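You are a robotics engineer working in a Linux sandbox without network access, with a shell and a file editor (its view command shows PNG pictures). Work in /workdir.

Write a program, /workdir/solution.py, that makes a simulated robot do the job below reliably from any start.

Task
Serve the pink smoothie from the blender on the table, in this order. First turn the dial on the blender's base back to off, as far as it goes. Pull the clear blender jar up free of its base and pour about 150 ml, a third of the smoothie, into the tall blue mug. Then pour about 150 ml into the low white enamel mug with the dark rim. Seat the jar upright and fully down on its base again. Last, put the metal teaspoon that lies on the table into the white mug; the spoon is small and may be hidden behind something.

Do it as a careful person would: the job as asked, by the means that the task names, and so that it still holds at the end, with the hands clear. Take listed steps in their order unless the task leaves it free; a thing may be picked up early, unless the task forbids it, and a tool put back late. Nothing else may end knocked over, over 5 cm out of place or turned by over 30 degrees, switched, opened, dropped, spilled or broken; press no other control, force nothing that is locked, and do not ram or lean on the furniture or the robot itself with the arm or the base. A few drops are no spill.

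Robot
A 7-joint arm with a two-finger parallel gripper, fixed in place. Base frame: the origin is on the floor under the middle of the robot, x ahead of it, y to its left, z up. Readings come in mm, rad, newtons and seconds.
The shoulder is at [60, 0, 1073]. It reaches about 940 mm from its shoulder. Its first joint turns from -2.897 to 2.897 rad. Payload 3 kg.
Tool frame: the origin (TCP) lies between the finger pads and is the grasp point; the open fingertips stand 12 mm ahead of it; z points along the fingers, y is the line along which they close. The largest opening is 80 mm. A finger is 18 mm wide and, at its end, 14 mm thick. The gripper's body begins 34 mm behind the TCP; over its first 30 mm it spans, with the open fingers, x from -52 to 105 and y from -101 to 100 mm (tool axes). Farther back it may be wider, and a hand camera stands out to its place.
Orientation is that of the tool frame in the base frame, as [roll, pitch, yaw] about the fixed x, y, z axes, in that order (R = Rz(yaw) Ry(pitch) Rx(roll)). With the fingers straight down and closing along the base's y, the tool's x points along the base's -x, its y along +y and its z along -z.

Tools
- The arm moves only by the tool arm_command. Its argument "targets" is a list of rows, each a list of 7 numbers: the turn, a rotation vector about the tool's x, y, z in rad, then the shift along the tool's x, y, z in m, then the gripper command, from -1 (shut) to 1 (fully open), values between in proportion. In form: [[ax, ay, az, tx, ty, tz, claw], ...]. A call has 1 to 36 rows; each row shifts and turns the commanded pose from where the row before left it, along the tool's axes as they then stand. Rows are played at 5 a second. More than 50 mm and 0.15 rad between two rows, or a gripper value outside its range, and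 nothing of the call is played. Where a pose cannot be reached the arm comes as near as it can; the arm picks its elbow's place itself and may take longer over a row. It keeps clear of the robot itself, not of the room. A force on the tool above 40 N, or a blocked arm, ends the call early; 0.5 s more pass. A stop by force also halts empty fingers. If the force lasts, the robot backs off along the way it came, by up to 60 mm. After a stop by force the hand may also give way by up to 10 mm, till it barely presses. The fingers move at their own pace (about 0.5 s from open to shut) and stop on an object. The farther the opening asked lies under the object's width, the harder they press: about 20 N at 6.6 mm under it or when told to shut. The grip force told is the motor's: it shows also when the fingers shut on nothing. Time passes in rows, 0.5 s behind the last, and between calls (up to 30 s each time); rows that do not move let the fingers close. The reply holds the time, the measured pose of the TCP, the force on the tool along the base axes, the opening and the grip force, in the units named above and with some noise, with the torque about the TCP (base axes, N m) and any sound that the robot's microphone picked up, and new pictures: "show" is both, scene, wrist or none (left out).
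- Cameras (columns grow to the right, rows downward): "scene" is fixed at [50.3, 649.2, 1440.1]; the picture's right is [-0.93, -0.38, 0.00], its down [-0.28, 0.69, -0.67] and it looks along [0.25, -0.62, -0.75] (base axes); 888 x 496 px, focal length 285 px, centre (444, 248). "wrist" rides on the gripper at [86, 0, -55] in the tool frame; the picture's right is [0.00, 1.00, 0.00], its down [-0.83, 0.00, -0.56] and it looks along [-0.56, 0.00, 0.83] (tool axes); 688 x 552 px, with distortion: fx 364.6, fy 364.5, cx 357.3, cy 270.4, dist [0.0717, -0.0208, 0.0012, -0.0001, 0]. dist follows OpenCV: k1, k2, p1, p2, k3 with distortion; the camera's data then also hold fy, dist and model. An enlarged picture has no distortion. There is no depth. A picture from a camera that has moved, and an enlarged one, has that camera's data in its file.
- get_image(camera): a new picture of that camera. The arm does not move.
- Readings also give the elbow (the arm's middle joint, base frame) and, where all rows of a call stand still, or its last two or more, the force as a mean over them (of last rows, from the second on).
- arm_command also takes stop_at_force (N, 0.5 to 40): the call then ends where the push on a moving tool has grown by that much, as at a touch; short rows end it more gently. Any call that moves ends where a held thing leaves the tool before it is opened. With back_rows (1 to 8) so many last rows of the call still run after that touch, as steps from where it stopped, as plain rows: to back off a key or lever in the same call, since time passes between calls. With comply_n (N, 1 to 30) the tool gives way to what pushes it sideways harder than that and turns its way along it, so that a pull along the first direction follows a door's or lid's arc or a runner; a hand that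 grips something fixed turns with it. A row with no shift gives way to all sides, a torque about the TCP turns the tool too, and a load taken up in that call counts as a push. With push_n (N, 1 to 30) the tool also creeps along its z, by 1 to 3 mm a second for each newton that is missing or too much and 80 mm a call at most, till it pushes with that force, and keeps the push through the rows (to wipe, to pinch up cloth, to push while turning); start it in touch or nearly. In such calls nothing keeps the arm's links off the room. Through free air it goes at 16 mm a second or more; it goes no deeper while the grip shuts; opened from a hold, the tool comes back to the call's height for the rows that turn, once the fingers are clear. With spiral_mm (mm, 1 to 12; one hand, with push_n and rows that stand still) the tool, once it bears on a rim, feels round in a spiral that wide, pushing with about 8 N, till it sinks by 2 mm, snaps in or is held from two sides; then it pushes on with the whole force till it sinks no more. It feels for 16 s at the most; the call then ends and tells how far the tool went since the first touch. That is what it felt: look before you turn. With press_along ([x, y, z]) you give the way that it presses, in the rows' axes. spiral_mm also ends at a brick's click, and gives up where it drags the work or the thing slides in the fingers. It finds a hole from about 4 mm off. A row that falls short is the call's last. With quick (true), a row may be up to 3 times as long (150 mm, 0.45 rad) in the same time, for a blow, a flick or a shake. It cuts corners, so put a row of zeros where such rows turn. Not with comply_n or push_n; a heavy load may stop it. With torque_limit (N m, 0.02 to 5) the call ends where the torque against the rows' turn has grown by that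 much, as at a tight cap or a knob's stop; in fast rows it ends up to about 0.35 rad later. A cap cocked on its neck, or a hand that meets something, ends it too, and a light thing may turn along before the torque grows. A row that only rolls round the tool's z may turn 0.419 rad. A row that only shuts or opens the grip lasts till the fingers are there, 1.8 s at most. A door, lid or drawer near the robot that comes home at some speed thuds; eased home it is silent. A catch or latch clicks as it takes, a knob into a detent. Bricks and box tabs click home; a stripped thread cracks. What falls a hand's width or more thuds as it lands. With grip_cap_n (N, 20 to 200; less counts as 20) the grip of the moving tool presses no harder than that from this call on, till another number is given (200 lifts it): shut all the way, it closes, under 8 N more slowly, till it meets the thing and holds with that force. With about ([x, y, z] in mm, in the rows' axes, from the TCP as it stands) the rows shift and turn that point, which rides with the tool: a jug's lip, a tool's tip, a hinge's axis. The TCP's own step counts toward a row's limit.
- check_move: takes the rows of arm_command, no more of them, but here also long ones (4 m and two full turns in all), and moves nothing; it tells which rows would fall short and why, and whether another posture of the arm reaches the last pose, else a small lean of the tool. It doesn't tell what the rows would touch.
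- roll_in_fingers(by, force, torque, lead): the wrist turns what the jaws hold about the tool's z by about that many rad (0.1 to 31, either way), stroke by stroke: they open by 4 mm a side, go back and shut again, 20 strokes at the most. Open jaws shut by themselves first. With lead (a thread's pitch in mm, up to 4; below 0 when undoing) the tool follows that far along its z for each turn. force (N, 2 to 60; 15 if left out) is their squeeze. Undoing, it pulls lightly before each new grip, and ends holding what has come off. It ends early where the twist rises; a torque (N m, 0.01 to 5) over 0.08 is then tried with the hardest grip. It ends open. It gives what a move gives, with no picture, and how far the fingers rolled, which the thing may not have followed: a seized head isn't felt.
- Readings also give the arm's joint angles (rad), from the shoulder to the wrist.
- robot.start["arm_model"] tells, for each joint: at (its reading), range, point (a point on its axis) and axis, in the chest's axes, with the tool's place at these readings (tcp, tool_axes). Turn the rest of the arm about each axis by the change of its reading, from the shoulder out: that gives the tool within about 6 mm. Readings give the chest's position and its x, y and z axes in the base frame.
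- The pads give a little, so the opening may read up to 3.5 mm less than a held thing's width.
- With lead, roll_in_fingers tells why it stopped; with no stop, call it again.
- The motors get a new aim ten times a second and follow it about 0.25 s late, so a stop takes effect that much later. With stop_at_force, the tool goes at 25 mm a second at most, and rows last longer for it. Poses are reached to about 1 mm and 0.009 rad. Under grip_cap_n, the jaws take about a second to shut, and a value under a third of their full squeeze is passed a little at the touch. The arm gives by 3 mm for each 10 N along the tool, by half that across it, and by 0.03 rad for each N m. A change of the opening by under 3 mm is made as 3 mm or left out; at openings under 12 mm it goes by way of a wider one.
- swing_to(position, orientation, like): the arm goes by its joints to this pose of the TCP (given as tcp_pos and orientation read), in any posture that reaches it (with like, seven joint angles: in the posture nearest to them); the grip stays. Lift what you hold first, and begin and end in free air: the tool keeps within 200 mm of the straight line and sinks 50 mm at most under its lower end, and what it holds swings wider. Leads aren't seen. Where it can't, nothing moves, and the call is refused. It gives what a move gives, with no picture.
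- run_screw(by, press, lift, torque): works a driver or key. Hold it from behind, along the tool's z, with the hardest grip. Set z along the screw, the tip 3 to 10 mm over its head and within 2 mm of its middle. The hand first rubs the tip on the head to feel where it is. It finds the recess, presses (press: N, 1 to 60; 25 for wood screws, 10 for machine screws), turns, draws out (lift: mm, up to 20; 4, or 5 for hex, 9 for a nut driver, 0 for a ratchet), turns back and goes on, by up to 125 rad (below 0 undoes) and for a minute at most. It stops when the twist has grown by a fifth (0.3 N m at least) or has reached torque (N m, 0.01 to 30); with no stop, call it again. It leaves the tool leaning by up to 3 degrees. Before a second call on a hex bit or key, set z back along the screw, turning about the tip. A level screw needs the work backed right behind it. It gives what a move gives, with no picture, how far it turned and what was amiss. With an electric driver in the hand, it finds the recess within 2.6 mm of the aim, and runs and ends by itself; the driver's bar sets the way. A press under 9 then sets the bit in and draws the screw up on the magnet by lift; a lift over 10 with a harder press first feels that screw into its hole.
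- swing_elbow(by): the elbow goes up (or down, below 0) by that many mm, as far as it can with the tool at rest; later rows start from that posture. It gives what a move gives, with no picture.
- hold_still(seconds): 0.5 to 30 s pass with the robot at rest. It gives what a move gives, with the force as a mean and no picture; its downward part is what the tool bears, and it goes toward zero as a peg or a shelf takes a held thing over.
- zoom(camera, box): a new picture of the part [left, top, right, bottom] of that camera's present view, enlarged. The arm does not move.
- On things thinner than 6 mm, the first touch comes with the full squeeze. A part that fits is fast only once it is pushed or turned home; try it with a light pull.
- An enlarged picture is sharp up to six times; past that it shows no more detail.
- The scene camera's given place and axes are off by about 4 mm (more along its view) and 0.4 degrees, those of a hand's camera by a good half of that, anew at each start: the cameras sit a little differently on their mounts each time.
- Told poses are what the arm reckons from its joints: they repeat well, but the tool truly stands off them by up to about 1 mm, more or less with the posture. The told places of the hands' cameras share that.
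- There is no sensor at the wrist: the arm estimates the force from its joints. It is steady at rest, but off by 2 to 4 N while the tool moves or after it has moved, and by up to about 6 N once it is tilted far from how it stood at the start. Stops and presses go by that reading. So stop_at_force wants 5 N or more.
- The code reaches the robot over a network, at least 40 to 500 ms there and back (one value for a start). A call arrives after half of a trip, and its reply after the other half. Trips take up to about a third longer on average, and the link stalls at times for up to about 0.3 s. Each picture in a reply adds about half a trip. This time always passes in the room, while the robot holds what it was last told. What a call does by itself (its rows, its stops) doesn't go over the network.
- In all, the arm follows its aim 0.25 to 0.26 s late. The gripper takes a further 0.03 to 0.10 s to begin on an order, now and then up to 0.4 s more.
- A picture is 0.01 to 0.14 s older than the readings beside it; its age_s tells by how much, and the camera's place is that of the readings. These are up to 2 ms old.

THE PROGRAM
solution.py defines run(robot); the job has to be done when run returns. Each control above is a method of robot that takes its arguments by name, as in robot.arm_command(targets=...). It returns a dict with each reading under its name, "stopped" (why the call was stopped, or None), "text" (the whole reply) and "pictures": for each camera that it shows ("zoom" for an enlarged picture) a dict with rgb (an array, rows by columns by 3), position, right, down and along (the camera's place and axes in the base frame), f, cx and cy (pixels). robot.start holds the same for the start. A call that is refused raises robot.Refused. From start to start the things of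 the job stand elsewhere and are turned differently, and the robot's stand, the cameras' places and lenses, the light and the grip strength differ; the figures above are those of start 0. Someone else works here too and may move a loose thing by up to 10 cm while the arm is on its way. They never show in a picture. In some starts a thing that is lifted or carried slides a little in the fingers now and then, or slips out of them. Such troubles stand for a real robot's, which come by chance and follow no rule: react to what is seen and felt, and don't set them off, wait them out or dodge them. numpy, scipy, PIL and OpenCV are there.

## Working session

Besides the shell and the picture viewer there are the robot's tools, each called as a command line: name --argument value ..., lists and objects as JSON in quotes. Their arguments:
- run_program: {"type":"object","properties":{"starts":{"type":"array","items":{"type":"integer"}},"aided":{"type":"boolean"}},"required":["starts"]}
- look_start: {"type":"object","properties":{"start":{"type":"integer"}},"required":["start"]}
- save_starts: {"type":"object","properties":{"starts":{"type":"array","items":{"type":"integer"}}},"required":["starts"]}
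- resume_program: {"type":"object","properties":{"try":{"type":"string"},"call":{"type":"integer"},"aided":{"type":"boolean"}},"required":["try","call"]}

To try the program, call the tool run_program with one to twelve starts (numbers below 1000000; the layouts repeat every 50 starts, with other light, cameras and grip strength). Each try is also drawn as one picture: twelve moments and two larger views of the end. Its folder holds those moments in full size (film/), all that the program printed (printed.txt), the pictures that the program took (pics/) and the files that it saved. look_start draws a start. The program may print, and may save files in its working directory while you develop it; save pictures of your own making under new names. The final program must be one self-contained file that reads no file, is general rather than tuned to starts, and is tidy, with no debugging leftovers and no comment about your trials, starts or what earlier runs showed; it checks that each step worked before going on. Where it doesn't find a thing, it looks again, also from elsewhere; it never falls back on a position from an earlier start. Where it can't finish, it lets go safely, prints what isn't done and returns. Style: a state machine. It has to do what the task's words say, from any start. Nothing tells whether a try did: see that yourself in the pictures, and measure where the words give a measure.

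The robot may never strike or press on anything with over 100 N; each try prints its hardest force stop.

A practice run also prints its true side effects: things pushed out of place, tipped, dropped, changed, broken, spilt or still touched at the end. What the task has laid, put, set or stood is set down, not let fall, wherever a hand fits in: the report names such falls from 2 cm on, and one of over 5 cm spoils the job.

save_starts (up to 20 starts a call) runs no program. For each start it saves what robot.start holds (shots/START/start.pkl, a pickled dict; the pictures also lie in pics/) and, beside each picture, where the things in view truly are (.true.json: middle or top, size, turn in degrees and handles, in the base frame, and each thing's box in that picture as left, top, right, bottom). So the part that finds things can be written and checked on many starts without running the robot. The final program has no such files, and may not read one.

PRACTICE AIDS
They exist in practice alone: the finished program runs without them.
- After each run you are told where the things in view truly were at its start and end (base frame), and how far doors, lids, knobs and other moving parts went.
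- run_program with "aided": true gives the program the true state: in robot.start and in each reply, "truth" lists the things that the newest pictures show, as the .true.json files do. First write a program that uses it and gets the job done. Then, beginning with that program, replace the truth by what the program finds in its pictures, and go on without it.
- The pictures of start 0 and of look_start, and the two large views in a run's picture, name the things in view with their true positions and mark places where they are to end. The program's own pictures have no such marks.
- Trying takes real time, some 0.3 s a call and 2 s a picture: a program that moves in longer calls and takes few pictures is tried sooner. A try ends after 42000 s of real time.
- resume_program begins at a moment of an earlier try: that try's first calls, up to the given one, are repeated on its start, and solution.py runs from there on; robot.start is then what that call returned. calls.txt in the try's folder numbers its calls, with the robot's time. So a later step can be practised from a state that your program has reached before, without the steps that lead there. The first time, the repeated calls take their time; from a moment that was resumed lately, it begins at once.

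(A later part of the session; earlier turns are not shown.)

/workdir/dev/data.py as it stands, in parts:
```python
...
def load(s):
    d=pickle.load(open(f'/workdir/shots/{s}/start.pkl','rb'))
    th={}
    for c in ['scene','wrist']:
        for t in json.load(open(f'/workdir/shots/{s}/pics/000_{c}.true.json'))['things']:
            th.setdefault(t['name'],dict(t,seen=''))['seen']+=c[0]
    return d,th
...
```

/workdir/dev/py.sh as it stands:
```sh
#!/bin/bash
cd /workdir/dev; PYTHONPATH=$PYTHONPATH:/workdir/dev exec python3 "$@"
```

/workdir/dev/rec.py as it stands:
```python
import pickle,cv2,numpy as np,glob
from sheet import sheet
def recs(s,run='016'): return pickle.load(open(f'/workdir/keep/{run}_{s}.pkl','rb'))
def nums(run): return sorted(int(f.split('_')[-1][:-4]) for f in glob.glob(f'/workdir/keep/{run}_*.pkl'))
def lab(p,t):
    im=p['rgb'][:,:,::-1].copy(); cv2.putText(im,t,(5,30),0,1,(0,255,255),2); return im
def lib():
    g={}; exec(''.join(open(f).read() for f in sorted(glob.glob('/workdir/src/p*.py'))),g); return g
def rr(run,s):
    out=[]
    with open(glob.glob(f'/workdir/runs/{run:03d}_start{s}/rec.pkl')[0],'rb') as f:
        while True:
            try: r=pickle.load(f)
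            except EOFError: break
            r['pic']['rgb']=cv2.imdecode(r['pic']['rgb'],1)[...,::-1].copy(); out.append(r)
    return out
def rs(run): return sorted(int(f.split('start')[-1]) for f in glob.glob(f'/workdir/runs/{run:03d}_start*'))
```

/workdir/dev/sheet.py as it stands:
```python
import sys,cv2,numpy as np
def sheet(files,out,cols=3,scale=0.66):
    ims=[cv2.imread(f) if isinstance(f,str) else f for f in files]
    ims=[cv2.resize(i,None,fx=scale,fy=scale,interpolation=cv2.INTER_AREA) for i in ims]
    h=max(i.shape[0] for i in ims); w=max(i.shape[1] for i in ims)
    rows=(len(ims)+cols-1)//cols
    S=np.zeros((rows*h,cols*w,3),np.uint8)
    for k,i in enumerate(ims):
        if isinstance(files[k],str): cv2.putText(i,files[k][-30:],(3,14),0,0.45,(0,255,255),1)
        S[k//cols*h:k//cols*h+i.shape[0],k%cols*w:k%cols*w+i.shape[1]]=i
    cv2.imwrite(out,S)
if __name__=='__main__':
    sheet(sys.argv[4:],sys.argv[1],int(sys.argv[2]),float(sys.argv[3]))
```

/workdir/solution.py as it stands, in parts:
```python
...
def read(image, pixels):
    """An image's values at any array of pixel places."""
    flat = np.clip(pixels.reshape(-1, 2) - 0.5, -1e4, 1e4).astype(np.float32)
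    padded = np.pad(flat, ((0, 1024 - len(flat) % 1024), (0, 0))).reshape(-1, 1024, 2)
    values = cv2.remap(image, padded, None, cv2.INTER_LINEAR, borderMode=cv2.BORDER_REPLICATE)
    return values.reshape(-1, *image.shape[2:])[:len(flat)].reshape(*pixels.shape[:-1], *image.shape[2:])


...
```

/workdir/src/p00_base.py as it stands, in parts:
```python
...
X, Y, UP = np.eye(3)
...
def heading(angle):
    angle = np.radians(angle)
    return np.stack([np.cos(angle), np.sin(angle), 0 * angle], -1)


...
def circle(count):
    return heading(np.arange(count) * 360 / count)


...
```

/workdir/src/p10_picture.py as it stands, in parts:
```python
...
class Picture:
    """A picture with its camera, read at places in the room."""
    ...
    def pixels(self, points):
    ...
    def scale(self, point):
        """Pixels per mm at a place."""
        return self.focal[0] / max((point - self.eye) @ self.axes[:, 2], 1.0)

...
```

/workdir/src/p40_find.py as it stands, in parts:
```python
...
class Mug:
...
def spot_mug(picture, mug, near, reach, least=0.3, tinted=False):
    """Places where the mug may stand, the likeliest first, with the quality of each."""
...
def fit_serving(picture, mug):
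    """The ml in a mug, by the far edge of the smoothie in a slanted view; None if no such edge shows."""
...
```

View /workdir/runs/049_start9016/film.png

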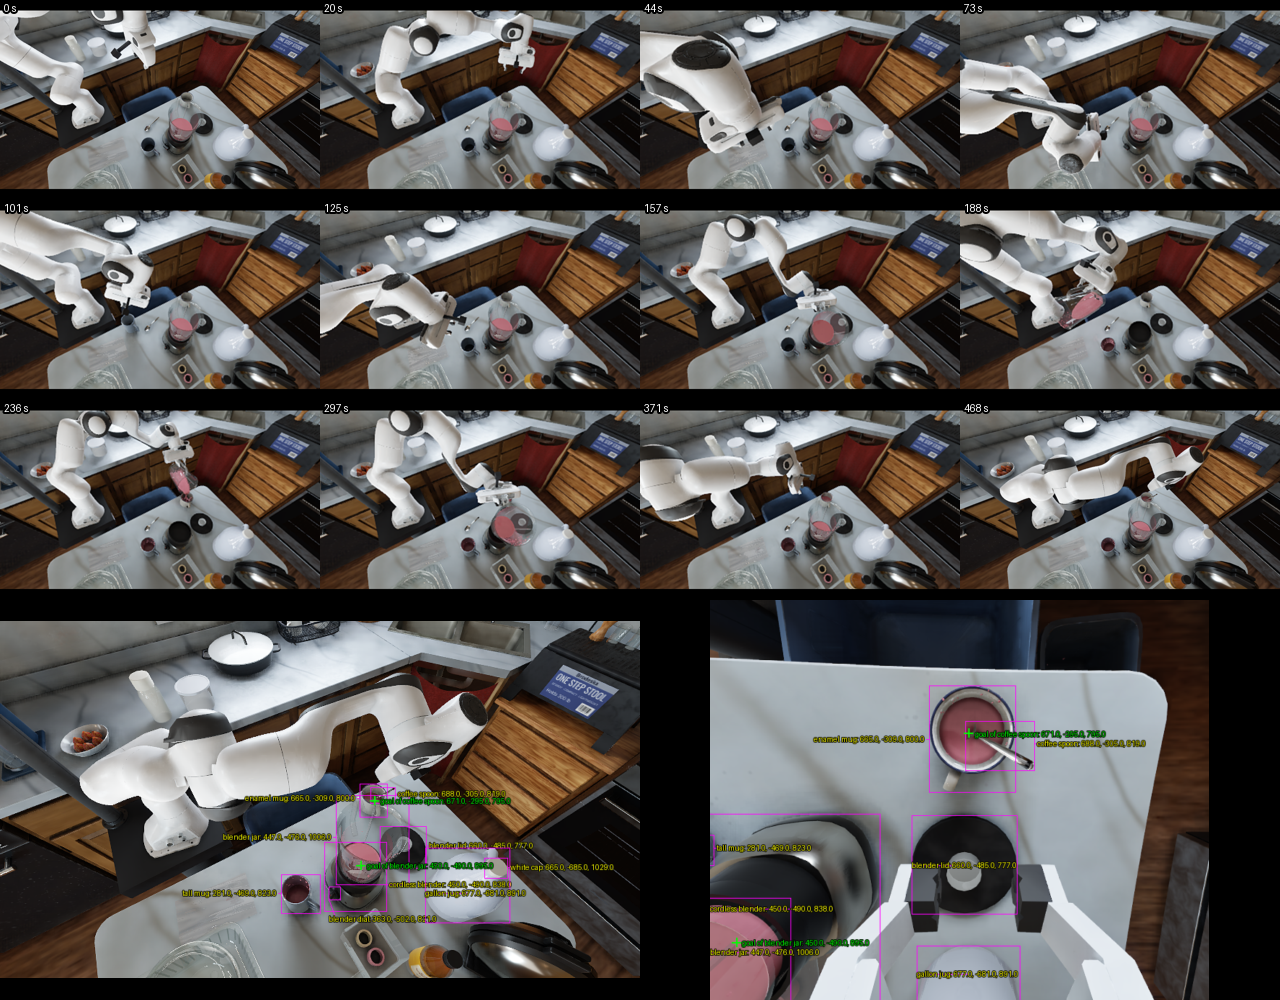

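run_program --starts '[36,37,38,39,40,41,42,43,44,45,46,47]'

```text
start 36: the program ran to its end; ended at 339 s after 177 calls; force stops 0; side effects: none; picture: runs/050_start36/film.png
truly, at the start (base frame, mm): blender dial middle [363.0, -502.0, 821.0], turned to 60.0 degrees (shut 0.0, open 60.0); blender jar middle [448.0, -476.0, 1006.0], turned -82.0 degrees; tall mug middle [261.0, -430.0, 823.0], turned 80.0 degrees; enamel mug middle [821.0, -362.0, 800.0], turned -65.0 degrees; coffee spoon middle [317.0, -267.0, 767.0], turned -129.0 degrees
truly, at the end (base frame, mm): blender dial middle [363.0, -502.0, 821.0], turned to 0.0 degrees (shut 0.0, open 60.0); blender jar middle [450.0, -475.0, 1006.0], turned -83.0 degrees; tall mug middle [259.0, -429.0, 823.0], turned 80.0 degrees; enamel mug middle [821.0, -362.0, 800.0], turned -65.0 degrees; coffee spoon middle [824.0, -366.0, 819.0], turned 117.0 degrees; blender lid middle [660.0, -485.0, 777.0], turned -90.0 degrees; gallon jug middle [677.0, -680.0, 891.0], turned -70.0 degrees; cordless blender middle [450.0, -490.0, 838.0], turned -82.0 degrees
truly, parts that move: blender dial turns from 0 (shut) to 60 (open) degrees: 60 at the start, -0 to 60 on the way, 0 at the end
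141 ml in the blue mug, 149 ml in the white mug
The smoothie is served.

start 37: the program ran to its end; ended at 403 s after 201 calls; force stops 0; side effects: none; picture: runs/050_start37/film.png
truly, at the start (base frame, mm): blender dial middle [502.0, 413.0, 821.0], turned to 60.0 degrees (shut 0.0, open 60.0); blender jar middle [476.0, 498.0, 1006.0], turned 8.0 degrees; tall mug middle [428.0, 284.0, 823.0], turned -16.0 degrees; enamel mug middle [283.0, 676.0, 800.0], turned -169.0 degrees; coffee spoon middle [324.0, 467.0, 767.0], turned 49.0 degrees
truly, at the end (base frame, mm): blender dial middle [502.0, 413.0, 821.0], turned to 0.0 degrees (shut 0.0, open 60.0); blender jar middle [476.0, 499.0, 1006.0], turned 7.0 degrees; tall mug middle [430.0, 287.0, 823.0], turned -13.0 degrees; enamel mug middle [283.0, 676.0, 800.0], turned -169.0 degrees; coffee spoon middle [307.0, 696.0, 819.0], turned -120.0 degrees; blender lid middle [485.0, 710.0, 777.0], turned 0.0 degrees; cordless blender middle [490.0, 500.0, 838.0], turned 8.0 degrees; white cap middle [685.0, 715.0, 1029.0], turned 20.0 degrees
truly, parts that move: blender dial turns from 0 (shut) to 60 (open) degrees: 60 at the start, -0 to 60 on the way, 0 at the end
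159 ml in the blue mug, 158 ml in the white mug
The smoothie is served.

start 38: the program ran to its end; ended at 396 s after 194 calls; force stops 0; side effects: none; picture: runs/050_start38/film.png
truly, at the start (base frame, mm): blender dial middle [502.0, 363.0, 821.0], turned to 60.0 degrees (shut 0.0, open 60.0); blender jar middle [476.0, 448.0, 1006.0], turned 8.0 degrees; tall mug middle [469.0, 258.0, 823.0], turned 55.0 degrees; enamel mug middle [302.0, 781.0, 800.0], turned -124.0 degrees; coffee spoon middle [297.0, 297.0, 767.0], turned -97.0 degrees
truly, at the end (base frame, mm): blender dial middle [502.0, 363.0, 821.0], turned to 0.0 degrees (shut 0.0, open 60.0); blender jar middle [475.0, 450.0, 1006.0], turned 9.0 degrees; tall mug middle [470.0, 258.0, 823.0], turned 57.0 degrees; enamel mug middle [302.0, 781.0, 800.0], turned -124.0 degrees; coffee spoon middle [309.0, 814.0, 819.0], turned -95.0 degrees; blender lid middle [485.0, 660.0, 777.0], turned 0.0 degrees; white cap middle [685.0, 665.0, 1029.0], turned 20.0 degrees; cordless blender middle [490.0, 450.0, 838.0], turned 8.0 degrees; gallon jug middle [680.0, 677.0, 891.0], turned 20.0 degrees
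truly, parts that move: blender dial turns from 0 (shut) to 60 (open) degrees: 60 at the start, -0 to 60 on the way, 0 at the end
PICK_SPOON: the spoon is no longer there
134 ml in the blue mug, 151 ml in the white mug
The smoothie is served.

start 39: the program ran to its end; ended at 351 s after 196 calls; force stops 0; side effects: none; picture: runs/050_start39/film.png
truly, at the start (base frame, mm): blender dial middle [502.0, 363.0, 821.0], turned to 60.0 degrees (shut 0.0, open 60.0); blender jar middle [476.0, 448.0, 1006.0], turned 8.0 degrees; tall mug middle [337.0, 235.0, 823.0], turned 23.0 degrees; enamel mug middle [321.0, 562.0, 800.0], turned -88.0 degrees; coffee spoon middle [275.0, 407.0, 767.0], turned -155.0 degrees; cordless blender middle [490.0, 450.0, 838.0], turned 8.0 degrees; lid middle [765.0, 465.0, 988.0], turned 50.0 degrees; white cap middle [685.0, 665.0, 1029.0], turned 20.0 degrees
truly, at the end (base frame, mm): blender jar middle [476.0, 450.0, 1006.0], turned 9.0 degrees; tall mug middle [335.0, 237.0, 823.0], turned 23.0 degrees; enamel mug middle [321.0, 562.0, 800.0], turned -88.0 degrees; coffee spoon middle [321.0, 558.0, 819.0], turned 89.0 degrees; cordless blender middle [490.0, 450.0, 838.0], turned 8.0 degrees; blender lid middle [485.0, 660.0, 777.0], turned 0.0 degrees; white cap middle [685.0, 665.0, 1029.0], turned 20.0 degrees
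truly, parts that move: blender dial turns from 0 (shut) to 60 (open) degrees: 60 at the start, -0 to 60 on the way, 0 at the end
RETURN_MUGS: the blue mug is no longer there
148 ml in the blue mug, 146 ml in the white mug
The smoothie is served.

start 40: the program ran to its end; ended at 363 s after 187 calls; force stops 0; side effects: none; picture: runs/050_start40/film.png
truly, at the start (base frame, mm): blender dial middle [502.0, 413.0, 821.0], turned to 60.0 degrees (shut 0.0, open 60.0); blender jar middle [476.0, 498.0, 1006.0], turned 8.0 degrees; tall mug middle [425.0, 315.0, 823.0], turned 56.0 degrees; enamel mug middle [288.0, 551.0, 800.0], turned 117.0 degrees; coffee spoon middle [283.0, 387.0, 767.0], turned -125.0 degrees; casserole lid middle [535.0, 15.0, 919.0], turned 0.0 degrees; glass casserole middle [535.0, 15.0, 828.0], turned 0.0 degrees; ribbed baking dish middle [540.0, -5.0, 799.0], turned 2.0 degrees; small pot lid middle [785.0, 175.0, 893.0], turned 0.0 degrees; clear wrap middle [336.0, 100.0, 763.0], its own corners [[254.0, 0.0, 760.0], [387.0, -18.0, 761.0], [419.0, 199.0, 760.0], [284.0, 218.0, 762.0]], 97% lying open; slotted wooden block middle [732.0, -30.0, 852.0], turned -1.0 degrees
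truly, at the end (base frame, mm): blender dial middle [502.0, 413.0, 821.0], turned to 0.0 degrees (shut 0.0, open 60.0); blender jar middle [474.0, 499.0, 1006.0], turned 7.0 degrees; tall mug middle [427.0, 317.0, 823.0], turned 60.0 degrees; enamel mug middle [288.0, 551.0, 800.0], turned 117.0 degrees; coffee spoon middle [313.0, 549.0, 820.0], turned -148.0 degrees; cordless blender middle [490.0, 500.0, 838.0], turned 8.0 degrees; blender lid middle [485.0, 710.0, 777.0], turned 0.0 degrees
truly, parts that move: blender dial turns from 0 (shut) to 60 (open) degrees: 60 at the start, -0 to 60 on the way, 0 at the end
161 ml in the blue mug, 165 ml in the white mug
The smoothie is served.

start 41: the program ran to its end; ended at 454 s after 254 calls; force stops 0; side effects: none; picture: runs/050_start41/film.png
truly, at the start (base frame, mm): blender dial middle [502.0, 363.0, 821.0], turned to 60.0 degrees (shut 0.0, open 60.0); blender jar middle [476.0, 448.0, 1006.0], turned 8.0 degrees; tall mug middle [364.0, 229.0, 823.0], turned 18.0 degrees; enamel mug middle [261.0, 640.0, 800.0], turned 103.0 degrees; coffee spoon middle [281.0, 494.0, 767.0], turned 134.0 degrees
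truly, at the end (base frame, mm): blender dial middle [502.0, 363.0, 821.0], turned to 0.0 degrees (shut 0.0, open 60.0); blender jar middle [478.0, 445.0, 1006.0], turned 20.0 degrees; tall mug middle [364.0, 230.0, 823.0], turned 17.0 degrees; enamel mug middle [261.0, 640.0, 800.0], turned 103.0 degrees; coffee spoon middle [273.0, 607.0, 819.0], turned 123.0 degrees; blender lid middle [485.0, 660.0, 777.0], turned 0.0 degrees; cordless blender middle [490.0, 450.0, 838.0], turned 8.0 degrees
truly, parts that move: blender dial turns from 0 (shut) to 60 (open) degrees: 60 at the start, -0 to 60 on the way, 0 at the end
LIFT_JAR: stopped in row 8: the held thing left the tool; the commanded pose is now the measured one
162 ml in the blue mug, 158 ml in the white mug
The smoothie is served.

start 42: the program ran to its end; ended at 344 s after 183 calls; force stops 0; side effects: none; picture: runs/050_start42/film.png
truly, at the start (base frame, mm): blender dial middle [502.0, 413.0, 821.0], turned to 60.0 degrees (shut 0.0, open 60.0); blender jar middle [476.0, 498.0, 1006.0], turned 8.0 degrees; tall mug middle [556.0, 291.0, 823.0], turned 43.0 degrees; enamel mug middle [286.0, 838.0, 800.0], turned 55.0 degrees; coffee spoon middle [291.0, 524.0, 767.0], turned -23.0 degrees
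truly, at the end (base frame, mm): blender dial middle [502.0, 413.0, 821.0], turned to 0.0 degrees (shut 0.0, open 60.0); blender jar middle [477.0, 499.0, 1006.0], turned 7.0 degrees; tall mug middle [553.0, 289.0, 823.0], turned 44.0 degrees; enamel mug middle [286.0, 838.0, 800.0], turned 55.0 degrees; coffee spoon middle [276.0, 845.0, 818.0], turned -91.0 degrees; blender lid middle [485.0, 710.0, 777.0], turned 0.0 degrees; cordless blender middle [490.0, 500.0, 838.0], turned 8.0 degrees
truly, parts that move: blender dial turns from 0 (shut) to 60 (open) degrees: 60 at the start, -0 to 60 on the way, 0 at the end
127 ml in the blue mug, 161 ml in the white mug
The smoothie is served.

start 43: the program ran to its end; ended at 381 s after 190 calls; force stops 0; side effects: none; picture: runs/050_start43/film.png
truly, at the start (base frame, mm): blender dial middle [502.0, 363.0, 821.0], turned to 60.0 degrees (shut 0.0, open 60.0); blender jar middle [476.0, 448.0, 1006.0], turned 8.0 degrees; tall mug middle [451.0, 235.0, 823.0], turned -149.0 degrees; enamel mug middle [261.0, 670.0, 800.0], turned 89.0 degrees; coffee spoon middle [261.0, 366.0, 767.0], turned -48.0 degrees
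truly, at the end (base frame, mm): blender dial middle [502.0, 363.0, 821.0], turned to 0.0 degrees (shut 0.0, open 60.0); blender jar middle [473.0, 450.0, 1006.0], turned 7.0 degrees; tall mug middle [452.0, 238.0, 823.0], turned -152.0 degrees; enamel mug middle [261.0, 670.0, 800.0], turned 89.0 degrees; coffee spoon middle [261.0, 674.0, 819.0], turned -92.0 degrees; blender lid middle [485.0, 660.0, 777.0], turned 0.0 degrees; cordless blender middle [490.0, 450.0, 838.0], turned 8.0 degrees
truly, parts that move: blender dial turns from 0 (shut) to 60 (open) degrees: 60 at the start, -0 to 60 on the way, 0 at the end
164 ml in the blue mug, 172 ml in the white mug
The smoothie is served.

start 44: the program ran to its end; ended at 326 s after 172 calls; force stops 0; side effects: none; picture: runs/050_start44/film.png
truly, at the start (base frame, mm): blender dial middle [502.0, 413.0, 821.0], turned to 60.0 degrees (shut 0.0, open 60.0); blender jar middle [476.0, 498.0, 1006.0], turned 8.0 degrees; tall mug middle [492.0, 257.0, 823.0], turned 72.0 degrees; enamel mug middle [281.0, 498.0, 800.0], turned 143.0 degrees; coffee spoon middle [280.0, 337.0, 767.0], turned -15.0 degrees; cordless blender middle [490.0, 500.0, 838.0], turned 8.0 degrees
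truly, at the end (base frame, mm): blender dial middle [502.0, 413.0, 821.0], turned to 0.0 degrees (shut 0.0, open 60.0); blender jar middle [476.0, 500.0, 1006.0], turned 9.0 degrees; tall mug middle [490.0, 255.0, 823.0], turned 73.0 degrees; enamel mug middle [281.0, 498.0, 800.0], turned 143.0 degrees; coffee spoon middle [302.0, 504.0, 818.0], turned -117.0 degrees; cordless blender middle [490.0, 500.0, 838.0], turned 8.0 degrees; blender lid middle [485.0, 710.0, 777.0], turned 0.0 degrees
truly, parts that move: blender dial turns from 0 (shut) to 60 (open) degrees: 60 at the start, -0 to 60 on the way, 0 at the end
158 ml in the blue mug, 147 ml in the white mug
The smoothie is served.

start 45: the program ran to its end; ended at 387 s after 204 calls; force stops 0; side effects: none; picture: runs/050_start45/film.png
truly, at the start (base frame, mm): blender dial middle [502.0, 413.0, 821.0], turned to 60.0 degrees (shut 0.0, open 60.0); blender jar middle [476.0, 498.0, 1006.0], turned 8.0 degrees; tall mug middle [414.0, 309.0, 823.0], turned 51.0 degrees; enamel mug middle [291.0, 577.0, 800.0], turned 24.0 degrees; blender seat top [490.0, 500.0, 895.0], turned 8.0 degrees; coffee spoon middle [280.0, 359.0, 767.0], turned 102.0 degrees; casserole lid middle [535.0, 15.0, 919.0], turned 0.0 degrees; glass casserole middle [535.0, 15.0, 828.0], turned 0.0 degrees; ribbed baking dish middle [540.0, -5.0, 799.0], turned 2.0 degrees; clear wrap middle [336.0, 100.0, 763.0], its own corners [[254.0, 0.0, 760.0], [387.0, -18.0, 761.0], [419.0, 199.0, 760.0], [284.0, 218.0, 762.0]], 97% lying open
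truly, at the end (base frame, mm): blender dial middle [502.0, 413.0, 821.0], turned to 0.0 degrees (shut 0.0, open 60.0); blender jar middle [478.0, 499.0, 1006.0], turned 9.0 degrees; tall mug middle [413.0, 311.0, 823.0], turned 50.0 degrees; enamel mug middle [291.0, 577.0, 800.0], turned 24.0 degrees; blender seat top [490.0, 500.0, 895.0], turned 8.0 degrees; coffee spoon middle [294.0, 563.0, 819.0], turned 151.0 degrees; cordless blender middle [490.0, 500.0, 838.0], turned 8.0 degrees; blender lid middle [485.0, 710.0, 777.0], turned 0.0 degrees
truly, parts that move: blender dial turns from 0 (shut) to 60 (open) degrees: 60 at the start, -0 to 60 on the way, 0 at the end
166 ml in the blue mug, 146 ml in the white mug
The smoothie is served.

start 46: the program ran to its end; ended at 385 s after 186 calls; force stops 0; side effects: none; picture: runs/050_start46/film.png
truly, at the start (base frame, mm): blender dial middle [502.0, 463.0, 821.0], turned to 60.0 degrees (shut 0.0, open 60.0); blender jar middle [476.0, 548.0, 1006.0], turned 8.0 degrees; tall mug middle [587.0, 346.0, 823.0], turned -26.0 degrees; enamel mug middle [271.0, 803.0, 800.0], turned 101.0 degrees; coffee spoon middle [316.0, 502.0, 767.0], turned -101.0 degrees
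truly, at the end (base frame, mm): blender dial middle [502.0, 463.0, 821.0], turned to 0.0 degrees (shut 0.0, open 60.0); blender jar middle [476.0, 548.0, 1006.0], turned 9.0 degrees; tall mug middle [586.0, 346.0, 823.0], turned -21.0 degrees; enamel mug middle [271.0, 803.0, 800.0], turned 101.0 degrees; coffee spoon middle [275.0, 804.0, 817.0], turned -91.0 degrees; blender lid middle [485.0, 760.0, 777.0], turned 0.0 degrees; cordless blender middle [490.0, 550.0, 838.0], turned 8.0 degrees
truly, parts that move: blender dial turns from 0 (shut) to 60 (open) degrees: 60 at the start, -0 to 60 on the way, 0 at the end
158 ml in the blue mug, 136 ml in the white mug
The smoothie is served.

start 47: the program ran to its end; ended at 335 s after 172 calls; force stops 0; side effects: none; picture: runs/050_start47/film.png
truly, at the start (base frame, mm): blender dial middle [502.0, 413.0, 821.0], turned to 60.0 degrees (shut 0.0, open 60.0); blender jar middle [476.0, 498.0, 1006.0], turned 8.0 degrees; tall mug middle [499.0, 307.0, 823.0], turned 89.0 degrees; enamel mug middle [277.0, 552.0, 800.0], turned -131.0 degrees; coffee spoon middle [294.0, 336.0, 767.0], turned 10.0 degrees; casserole lid middle [535.0, 15.0, 919.0], turned 0.0 degrees; glass casserole middle [535.0, 15.0, 828.0], turned 0.0 degrees; clear wrap middle [336.0, 100.0, 763.0], its own corners [[254.0, 0.0, 760.0], [387.0, -18.0, 761.0], [419.0, 199.0, 760.0], [284.0, 218.0, 762.0]], 97% lying open; ribbed baking dish middle [540.0, -5.0, 799.0], turned 2.0 degrees
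truly, at the end (base frame, mm): blender dial middle [502.0, 413.0, 821.0], turned to 0.0 degrees (shut 0.0, open 60.0); blender jar middle [477.0, 500.0, 1006.0], turned 9.0 degrees; tall mug middle [502.0, 307.0, 823.0], turned 86.0 degrees; enamel mug middle [277.0, 552.0, 800.0], turned -131.0 degrees; coffee spoon middle [289.0, 543.0, 819.0], turned 90.0 degrees; cordless blender middle [490.0, 500.0, 838.0], turned 8.0 degrees; blender lid middle [485.0, 710.0, 777.0], turned 0.0 degrees
truly, parts that move: blender dial turns from 0 (shut) to 60 (open) degrees: 60 at the start, -0 to 60 on the way, 0 at the end
137 ml in the blue mug, 140 ml in the white mug
The smoothie is served.
```

```bash
cd /workdir; cp solution.py keep/solution_050.py; cat src/p*.py | cmp - solution.py && echo same; ls runs/050_start41 runs/050_start41/film; ls runs/050_start42/pics | tail -30 | tr '\n' ' '; dev/py.sh - <<'E'
import cv2,numpy as np
ims=[]
for s in range(36,48):
    f=cv2.imread(f'/workdir/runs/050_start{s}/film.png'); im=cv2.resize(f[600:,710:1210],(450,360)); cv2.putText(im,str(s),(5,30),0,1,(0,255,255),2); ims.append(im)
cv2.imwrite('/workdir/tmp/a.jpg',np.vstack([np.hstack(ims[i:i+4]) for i in range(0,12,4)]))
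E
```

```text
same
runs/050_start41:
calls.txt
film
film.png
pics
printed.txt
solution.py

runs/050_start41/film:
00_0s.png
01_20s.png
02_51s.png
03_68s.png
04_93s.png
05_119s.png
06_149s.png
07_186s.png
08_239s.png
09_287s.png
10_368s.png
11_454s.png
174_zoom.json 174_zoom.png 178_zoom.json 178_zoom.png 181_wrist.json 181_wrist.png 182_zoom.json 182_zoom.png 184_zoom.json 184_zoom.png 188_wrist.json 188_wrist.png 189_zoom.json 189_zoom.png 191_zoom.json 191_zoom.png 194_wrist.json 194_wrist.png 195_zoom.json 195_zoom.png 196_zoom.json 196_zoom.png 200_wrist.json 200_wrist.png 211_zoom.json 211_zoom.png 216_wrist.json 216_wrist.png 217_zoom.json 217_zoom.png 
```

View /workdir/tmp/a.jpg

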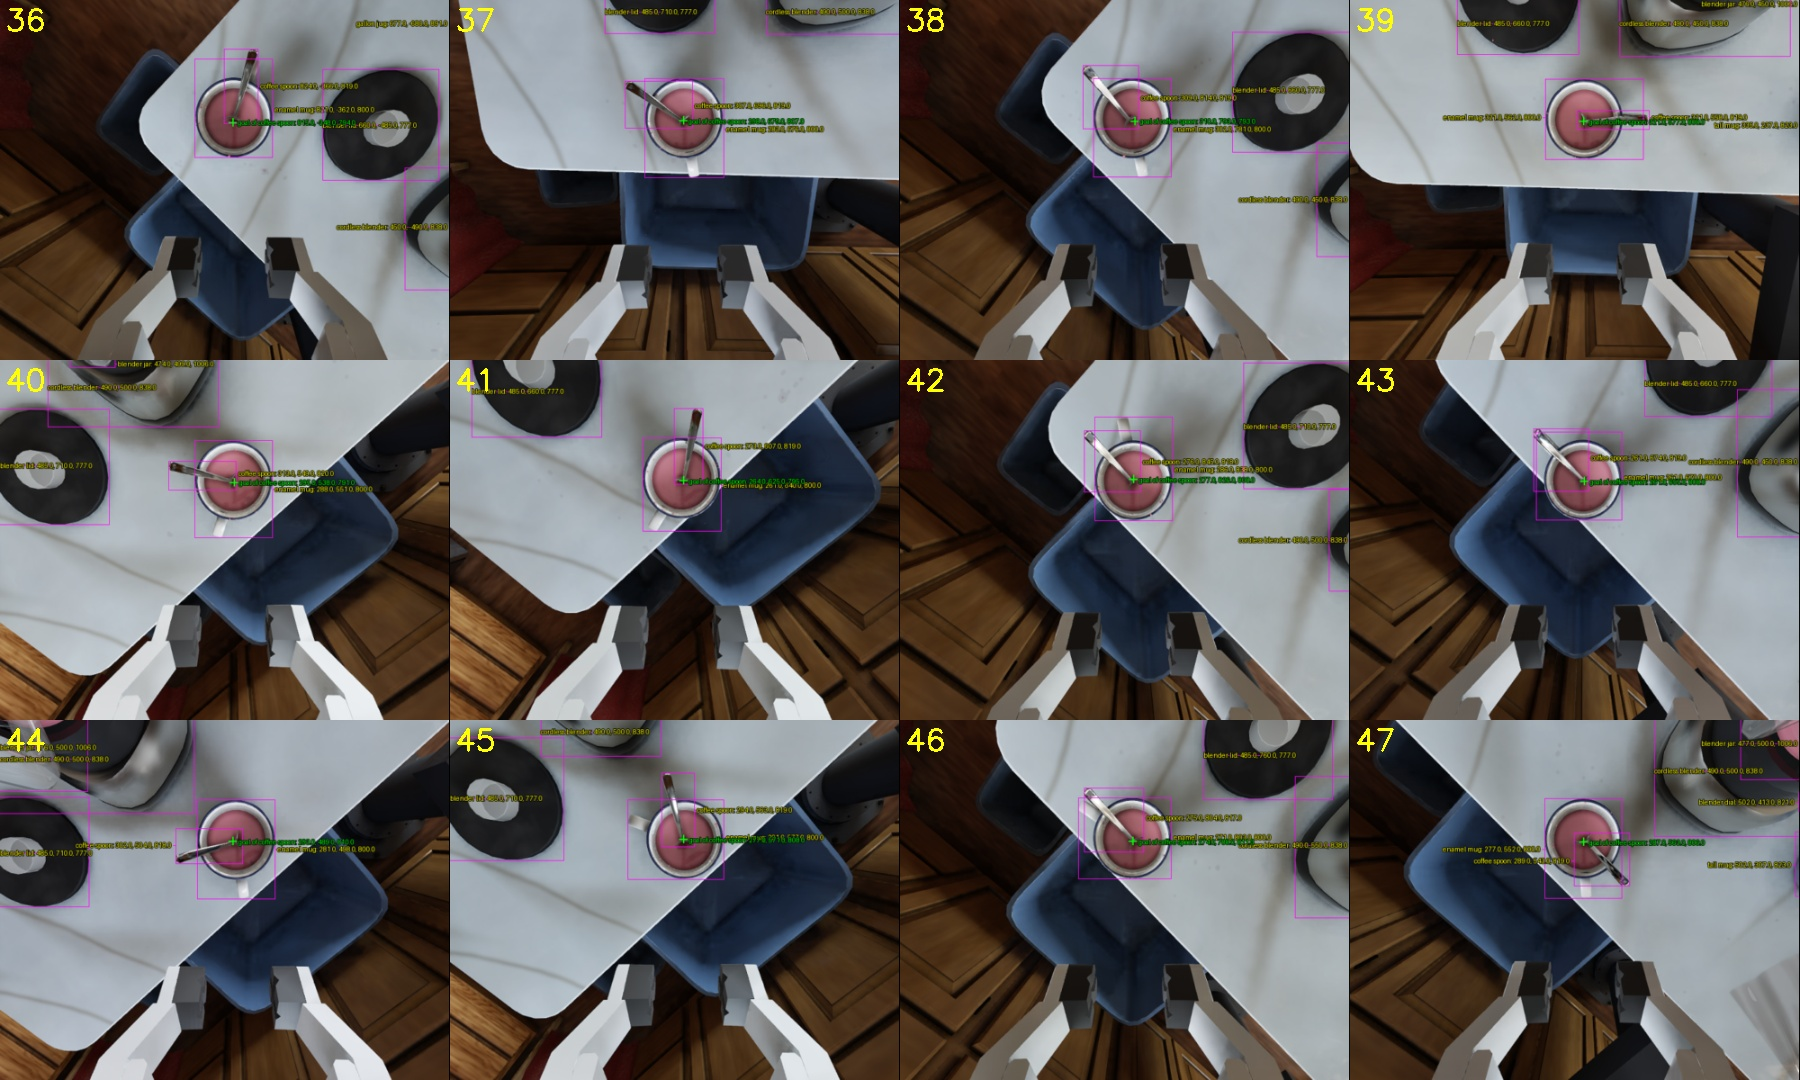

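```bash
cd /workdir; cat > dev/h50.py <<'E'
import json,glob,cv2,numpy as np
from rec import lib
g=lib(); Picture,Mug,spot_mug,fit_serving,UP,heading=(g[k] for k in('Picture','Mug','spot_mug','fit_serving','UP','heading'))
T={36:((259,-429,80),(821,-362,-65)),37:((430,287,-13),(283,676,-169)),38:((470,258,57),(302,781,-124)),39:((335,237,23),(321,562,-88)),40:((427,317,60),(288,551,117)),41:((364,230,17),(261,640,103)),42:((553,289,44),(286,838,55)),43:((452,238,-152),(261,670,89)),44:((490,255,73),(281,498,143)),45:((413,311,50),(291,577,24)),46:((586,346,-21),(271,803,101)),47:((502,307,86),(277,552,-131))}
ims=[]
for s,(b,w) in T.items():
    out=[]
    for mug,t in ((Mug('blue',125,39,34.3,5,10,pours=1),b),(Mug('white',80,43,39,3,12.6,pours=1),w)):
        near=np.array([t[0],t[1],760.])-heading(t[2])*15; vals=[]; last=None
        for f in sorted(glob.glob(f'/workdir/runs/050_start{s}/pics/*_zoom.json')):
            d=json.load(open(f)); d['rgb']=cv2.imread(f[:-4]+'png')[...,::-1]; d['position']=np.array(d['position'],float)
            p=Picture(d); top=near+UP*mug.height; px=p.pixels(top); ray=top-p.eye
            slant=np.hypot(*ray[:2])/-ray[2]
            if np.abs(px-p.size/2).max()>90 or not 0.35<slant<0.8 or p.scale(top)<2.8: continue
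            fo=spot_mug(p,mug,near,14,0.4)
            if not fo: continue
            mug.at=fo[0][0]; v=fit_serving(p,mug)
            if v:
                vals.append(round(v)); im=d['rgb'][...,::-1].copy()
                for ml,c in ((v,(0,255,0)),(150,(0,255,255))):
                    ring=mug.at+UP*(mug.floor+ml*1000/np.pi/mug.bore**2)+heading(g['bearing'](mug.at-p.eye)+np.linspace(-45,45,9))*mug.bore
                    for q in p.pixels(ring): cv2.circle(im,tuple(int(x) for x in q),2,c,-1)
                last=cv2.resize(im[76:476,144:544],(300,300)); cv2.putText(last,f'{s} {v:.0f}',(5,25),0,.8,(0,255,255),2)
        out.append(vals); ims.append(last if last is not None else np.zeros((300,300,3),np.uint8))
    print(s,out)
cv2.imwrite('/workdir/tmp/b.jpg',np.vstack([np.hstack(ims[i:i+6]) for i in range(0,24,6)]))
E
dev/py.sh - < dev/h50.py; sed -n 75,125p runs/050_start41/calls.txt | tr '\n' ';' | cut -c1-900
```

```text
36 [[146, 142], [146, 148]]
37 [[135, 159, 156], [122, 149, 153]]
38 [[139, 134], [151, 151]]
39 [[155, 148], [147, 146]]
40 [[160, 161], [130, 164, 165]]
41 [[127, 161, 163], [133, 152, 154]]
42 [[143, 126], [152, 161]]
43 [[152, 162], [128, 168, 171]]
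44 [[164, 162], [147, 145]]
45 [[132, 163, 165], [145, 147]]
46 [[156, 155], [141, 136]]
47 [[144, 137], [137, 139]]
75 119.0 s swing_to;76 119.1 s zoom;77 120.5 s zoom;78 122.5 s arm_command;79 124.9 s arm_command;80 125.0 s zoom;81 126.5 s arm_command;82 127.9 s arm_command;83 128.9 s arm_command;84 129.9 s arm_command;85 130.9 s arm_command;86 131.9 s arm_command;87 132.9 s arm_command;88 133.8 s arm_command;89 134.8 s arm_command;90 135.8 s arm_command;91 137.8 s arm_command;92 139.0 s arm_command;93 140.8 s arm_command;94 141.7 s arm_command;95 145.1 s arm_command;96 145.2 s zoom;97 147.7 s swing_to;98 149.3 s swing_to;99 149.3 s get_image;100 149.7 s zoom;101 151.5 s swing_to;102 153.4 s swing_to;103 153.5 s get_image;104 153.8 s zoom;105 157.5 s swing_to;106 157.6 s zoom;107 159.7 s arm_command;108 162.1 s arm_command;109 162.2 s zoom;110 163.7 s arm_command;111 165.1 s arm_command;112 166.1 s arm_command;113 167.1 s arm_command;114 168.1 s arm_command;115 169.0 s arm_command;116 170.0 s arm_com
```

```bash
cd /workdir && cmp solution.py keep/solution_050.py && echo same_as_tested; wc -l solution.py; python3 -c "import ast;ast.parse(open('solution.py').read());print('parses')"; grep -nE "open\(|pickle|np\.load|imread|truth|imwrite|\.save\(" solution.py | head; grep -nE "^(import|from) " solution.py; grep -niE "#.*(start [0-9]|run [0-9]|trial|try [0-9]|debug|todo)" solution.py | head; ls
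```

```text
same_as_tested
2296 solution.py
parses
6:import warnings
7:from collections import Counter
8:from contextlib import contextmanager, nullcontext, suppress
9:from dataclasses import dataclass, replace
10:from enum import Enum, auto
11:from itertools import chain, product
13:import cv2
14:import numpy as np
15:from scipy.optimize import brentq, minimize
16:from scipy.spatial.transform import Rotation as Rot
dev
keep
pics
runs
shots
solution.py
src
start0
t0.txt
tmp
```

View /workdir/tmp/b.jpg

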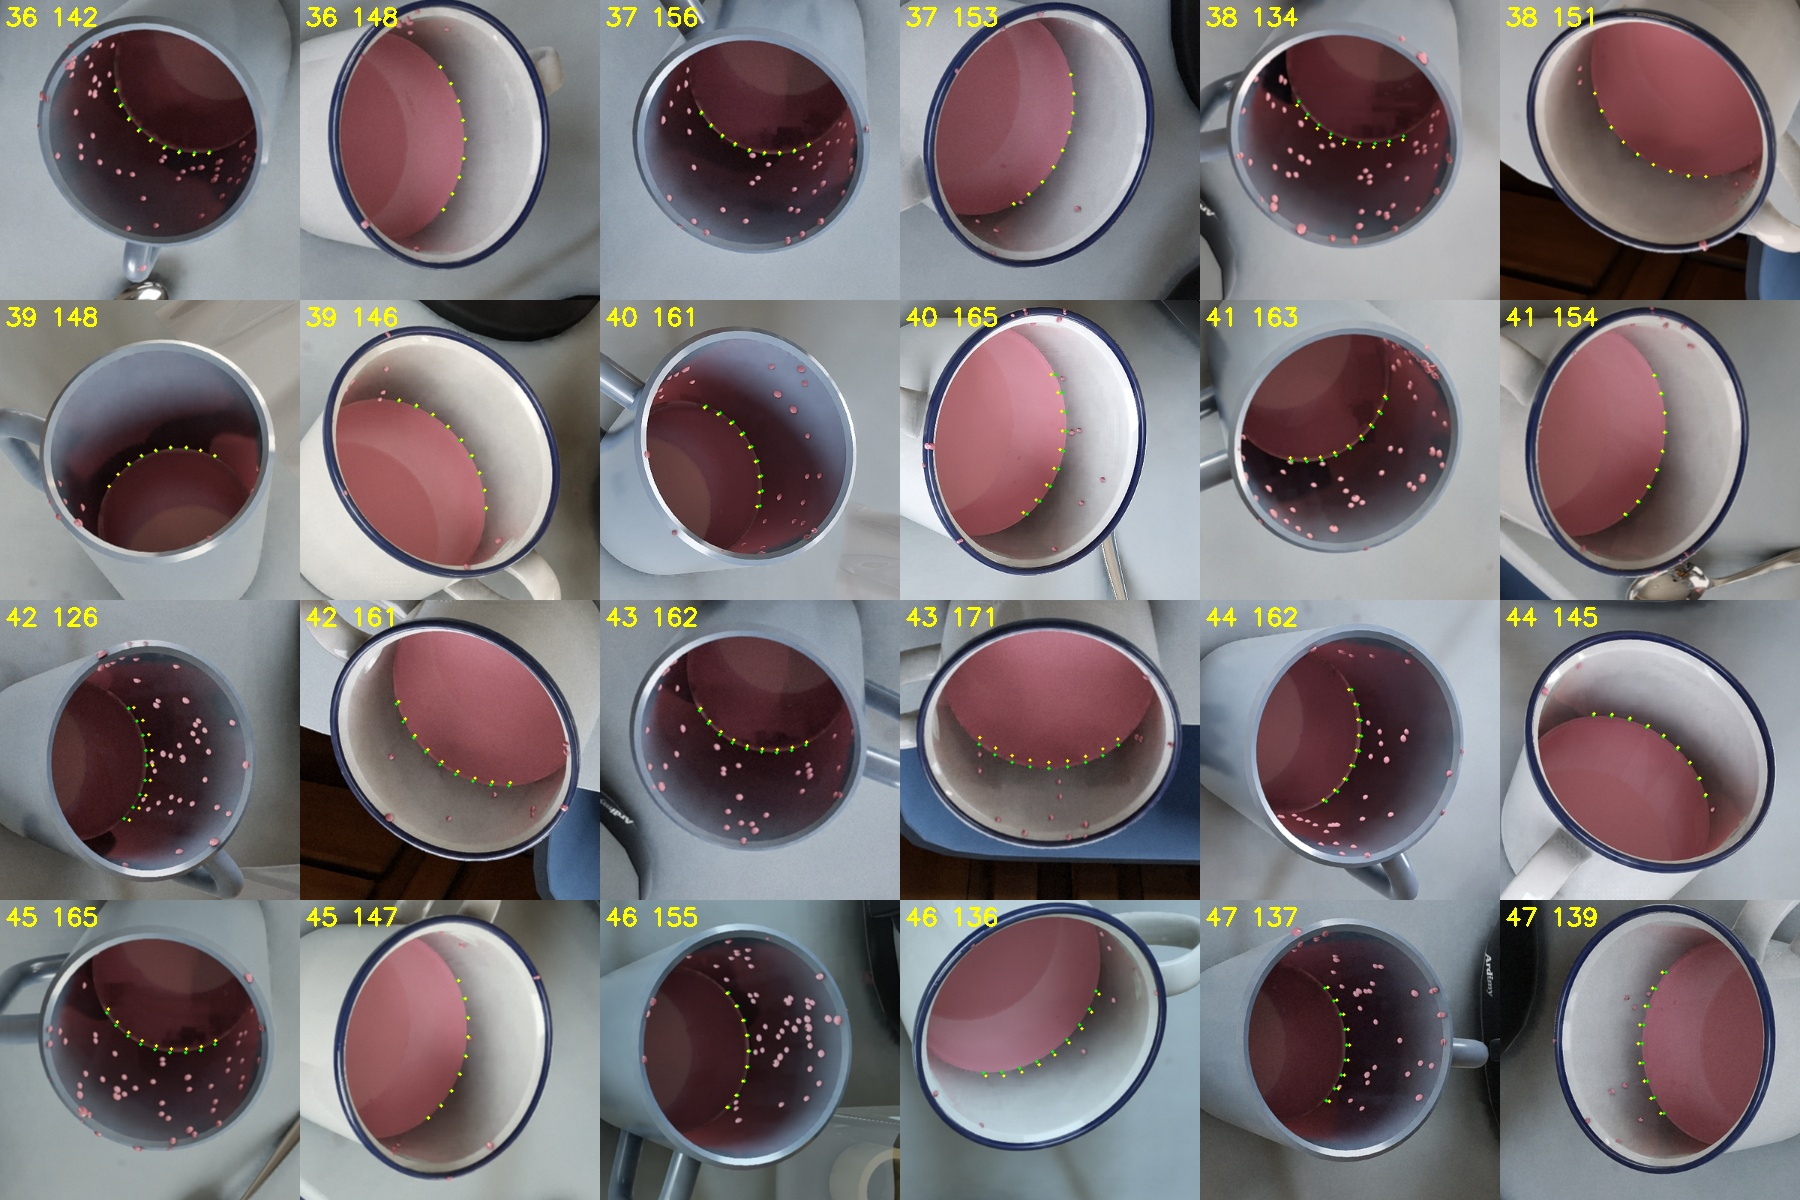

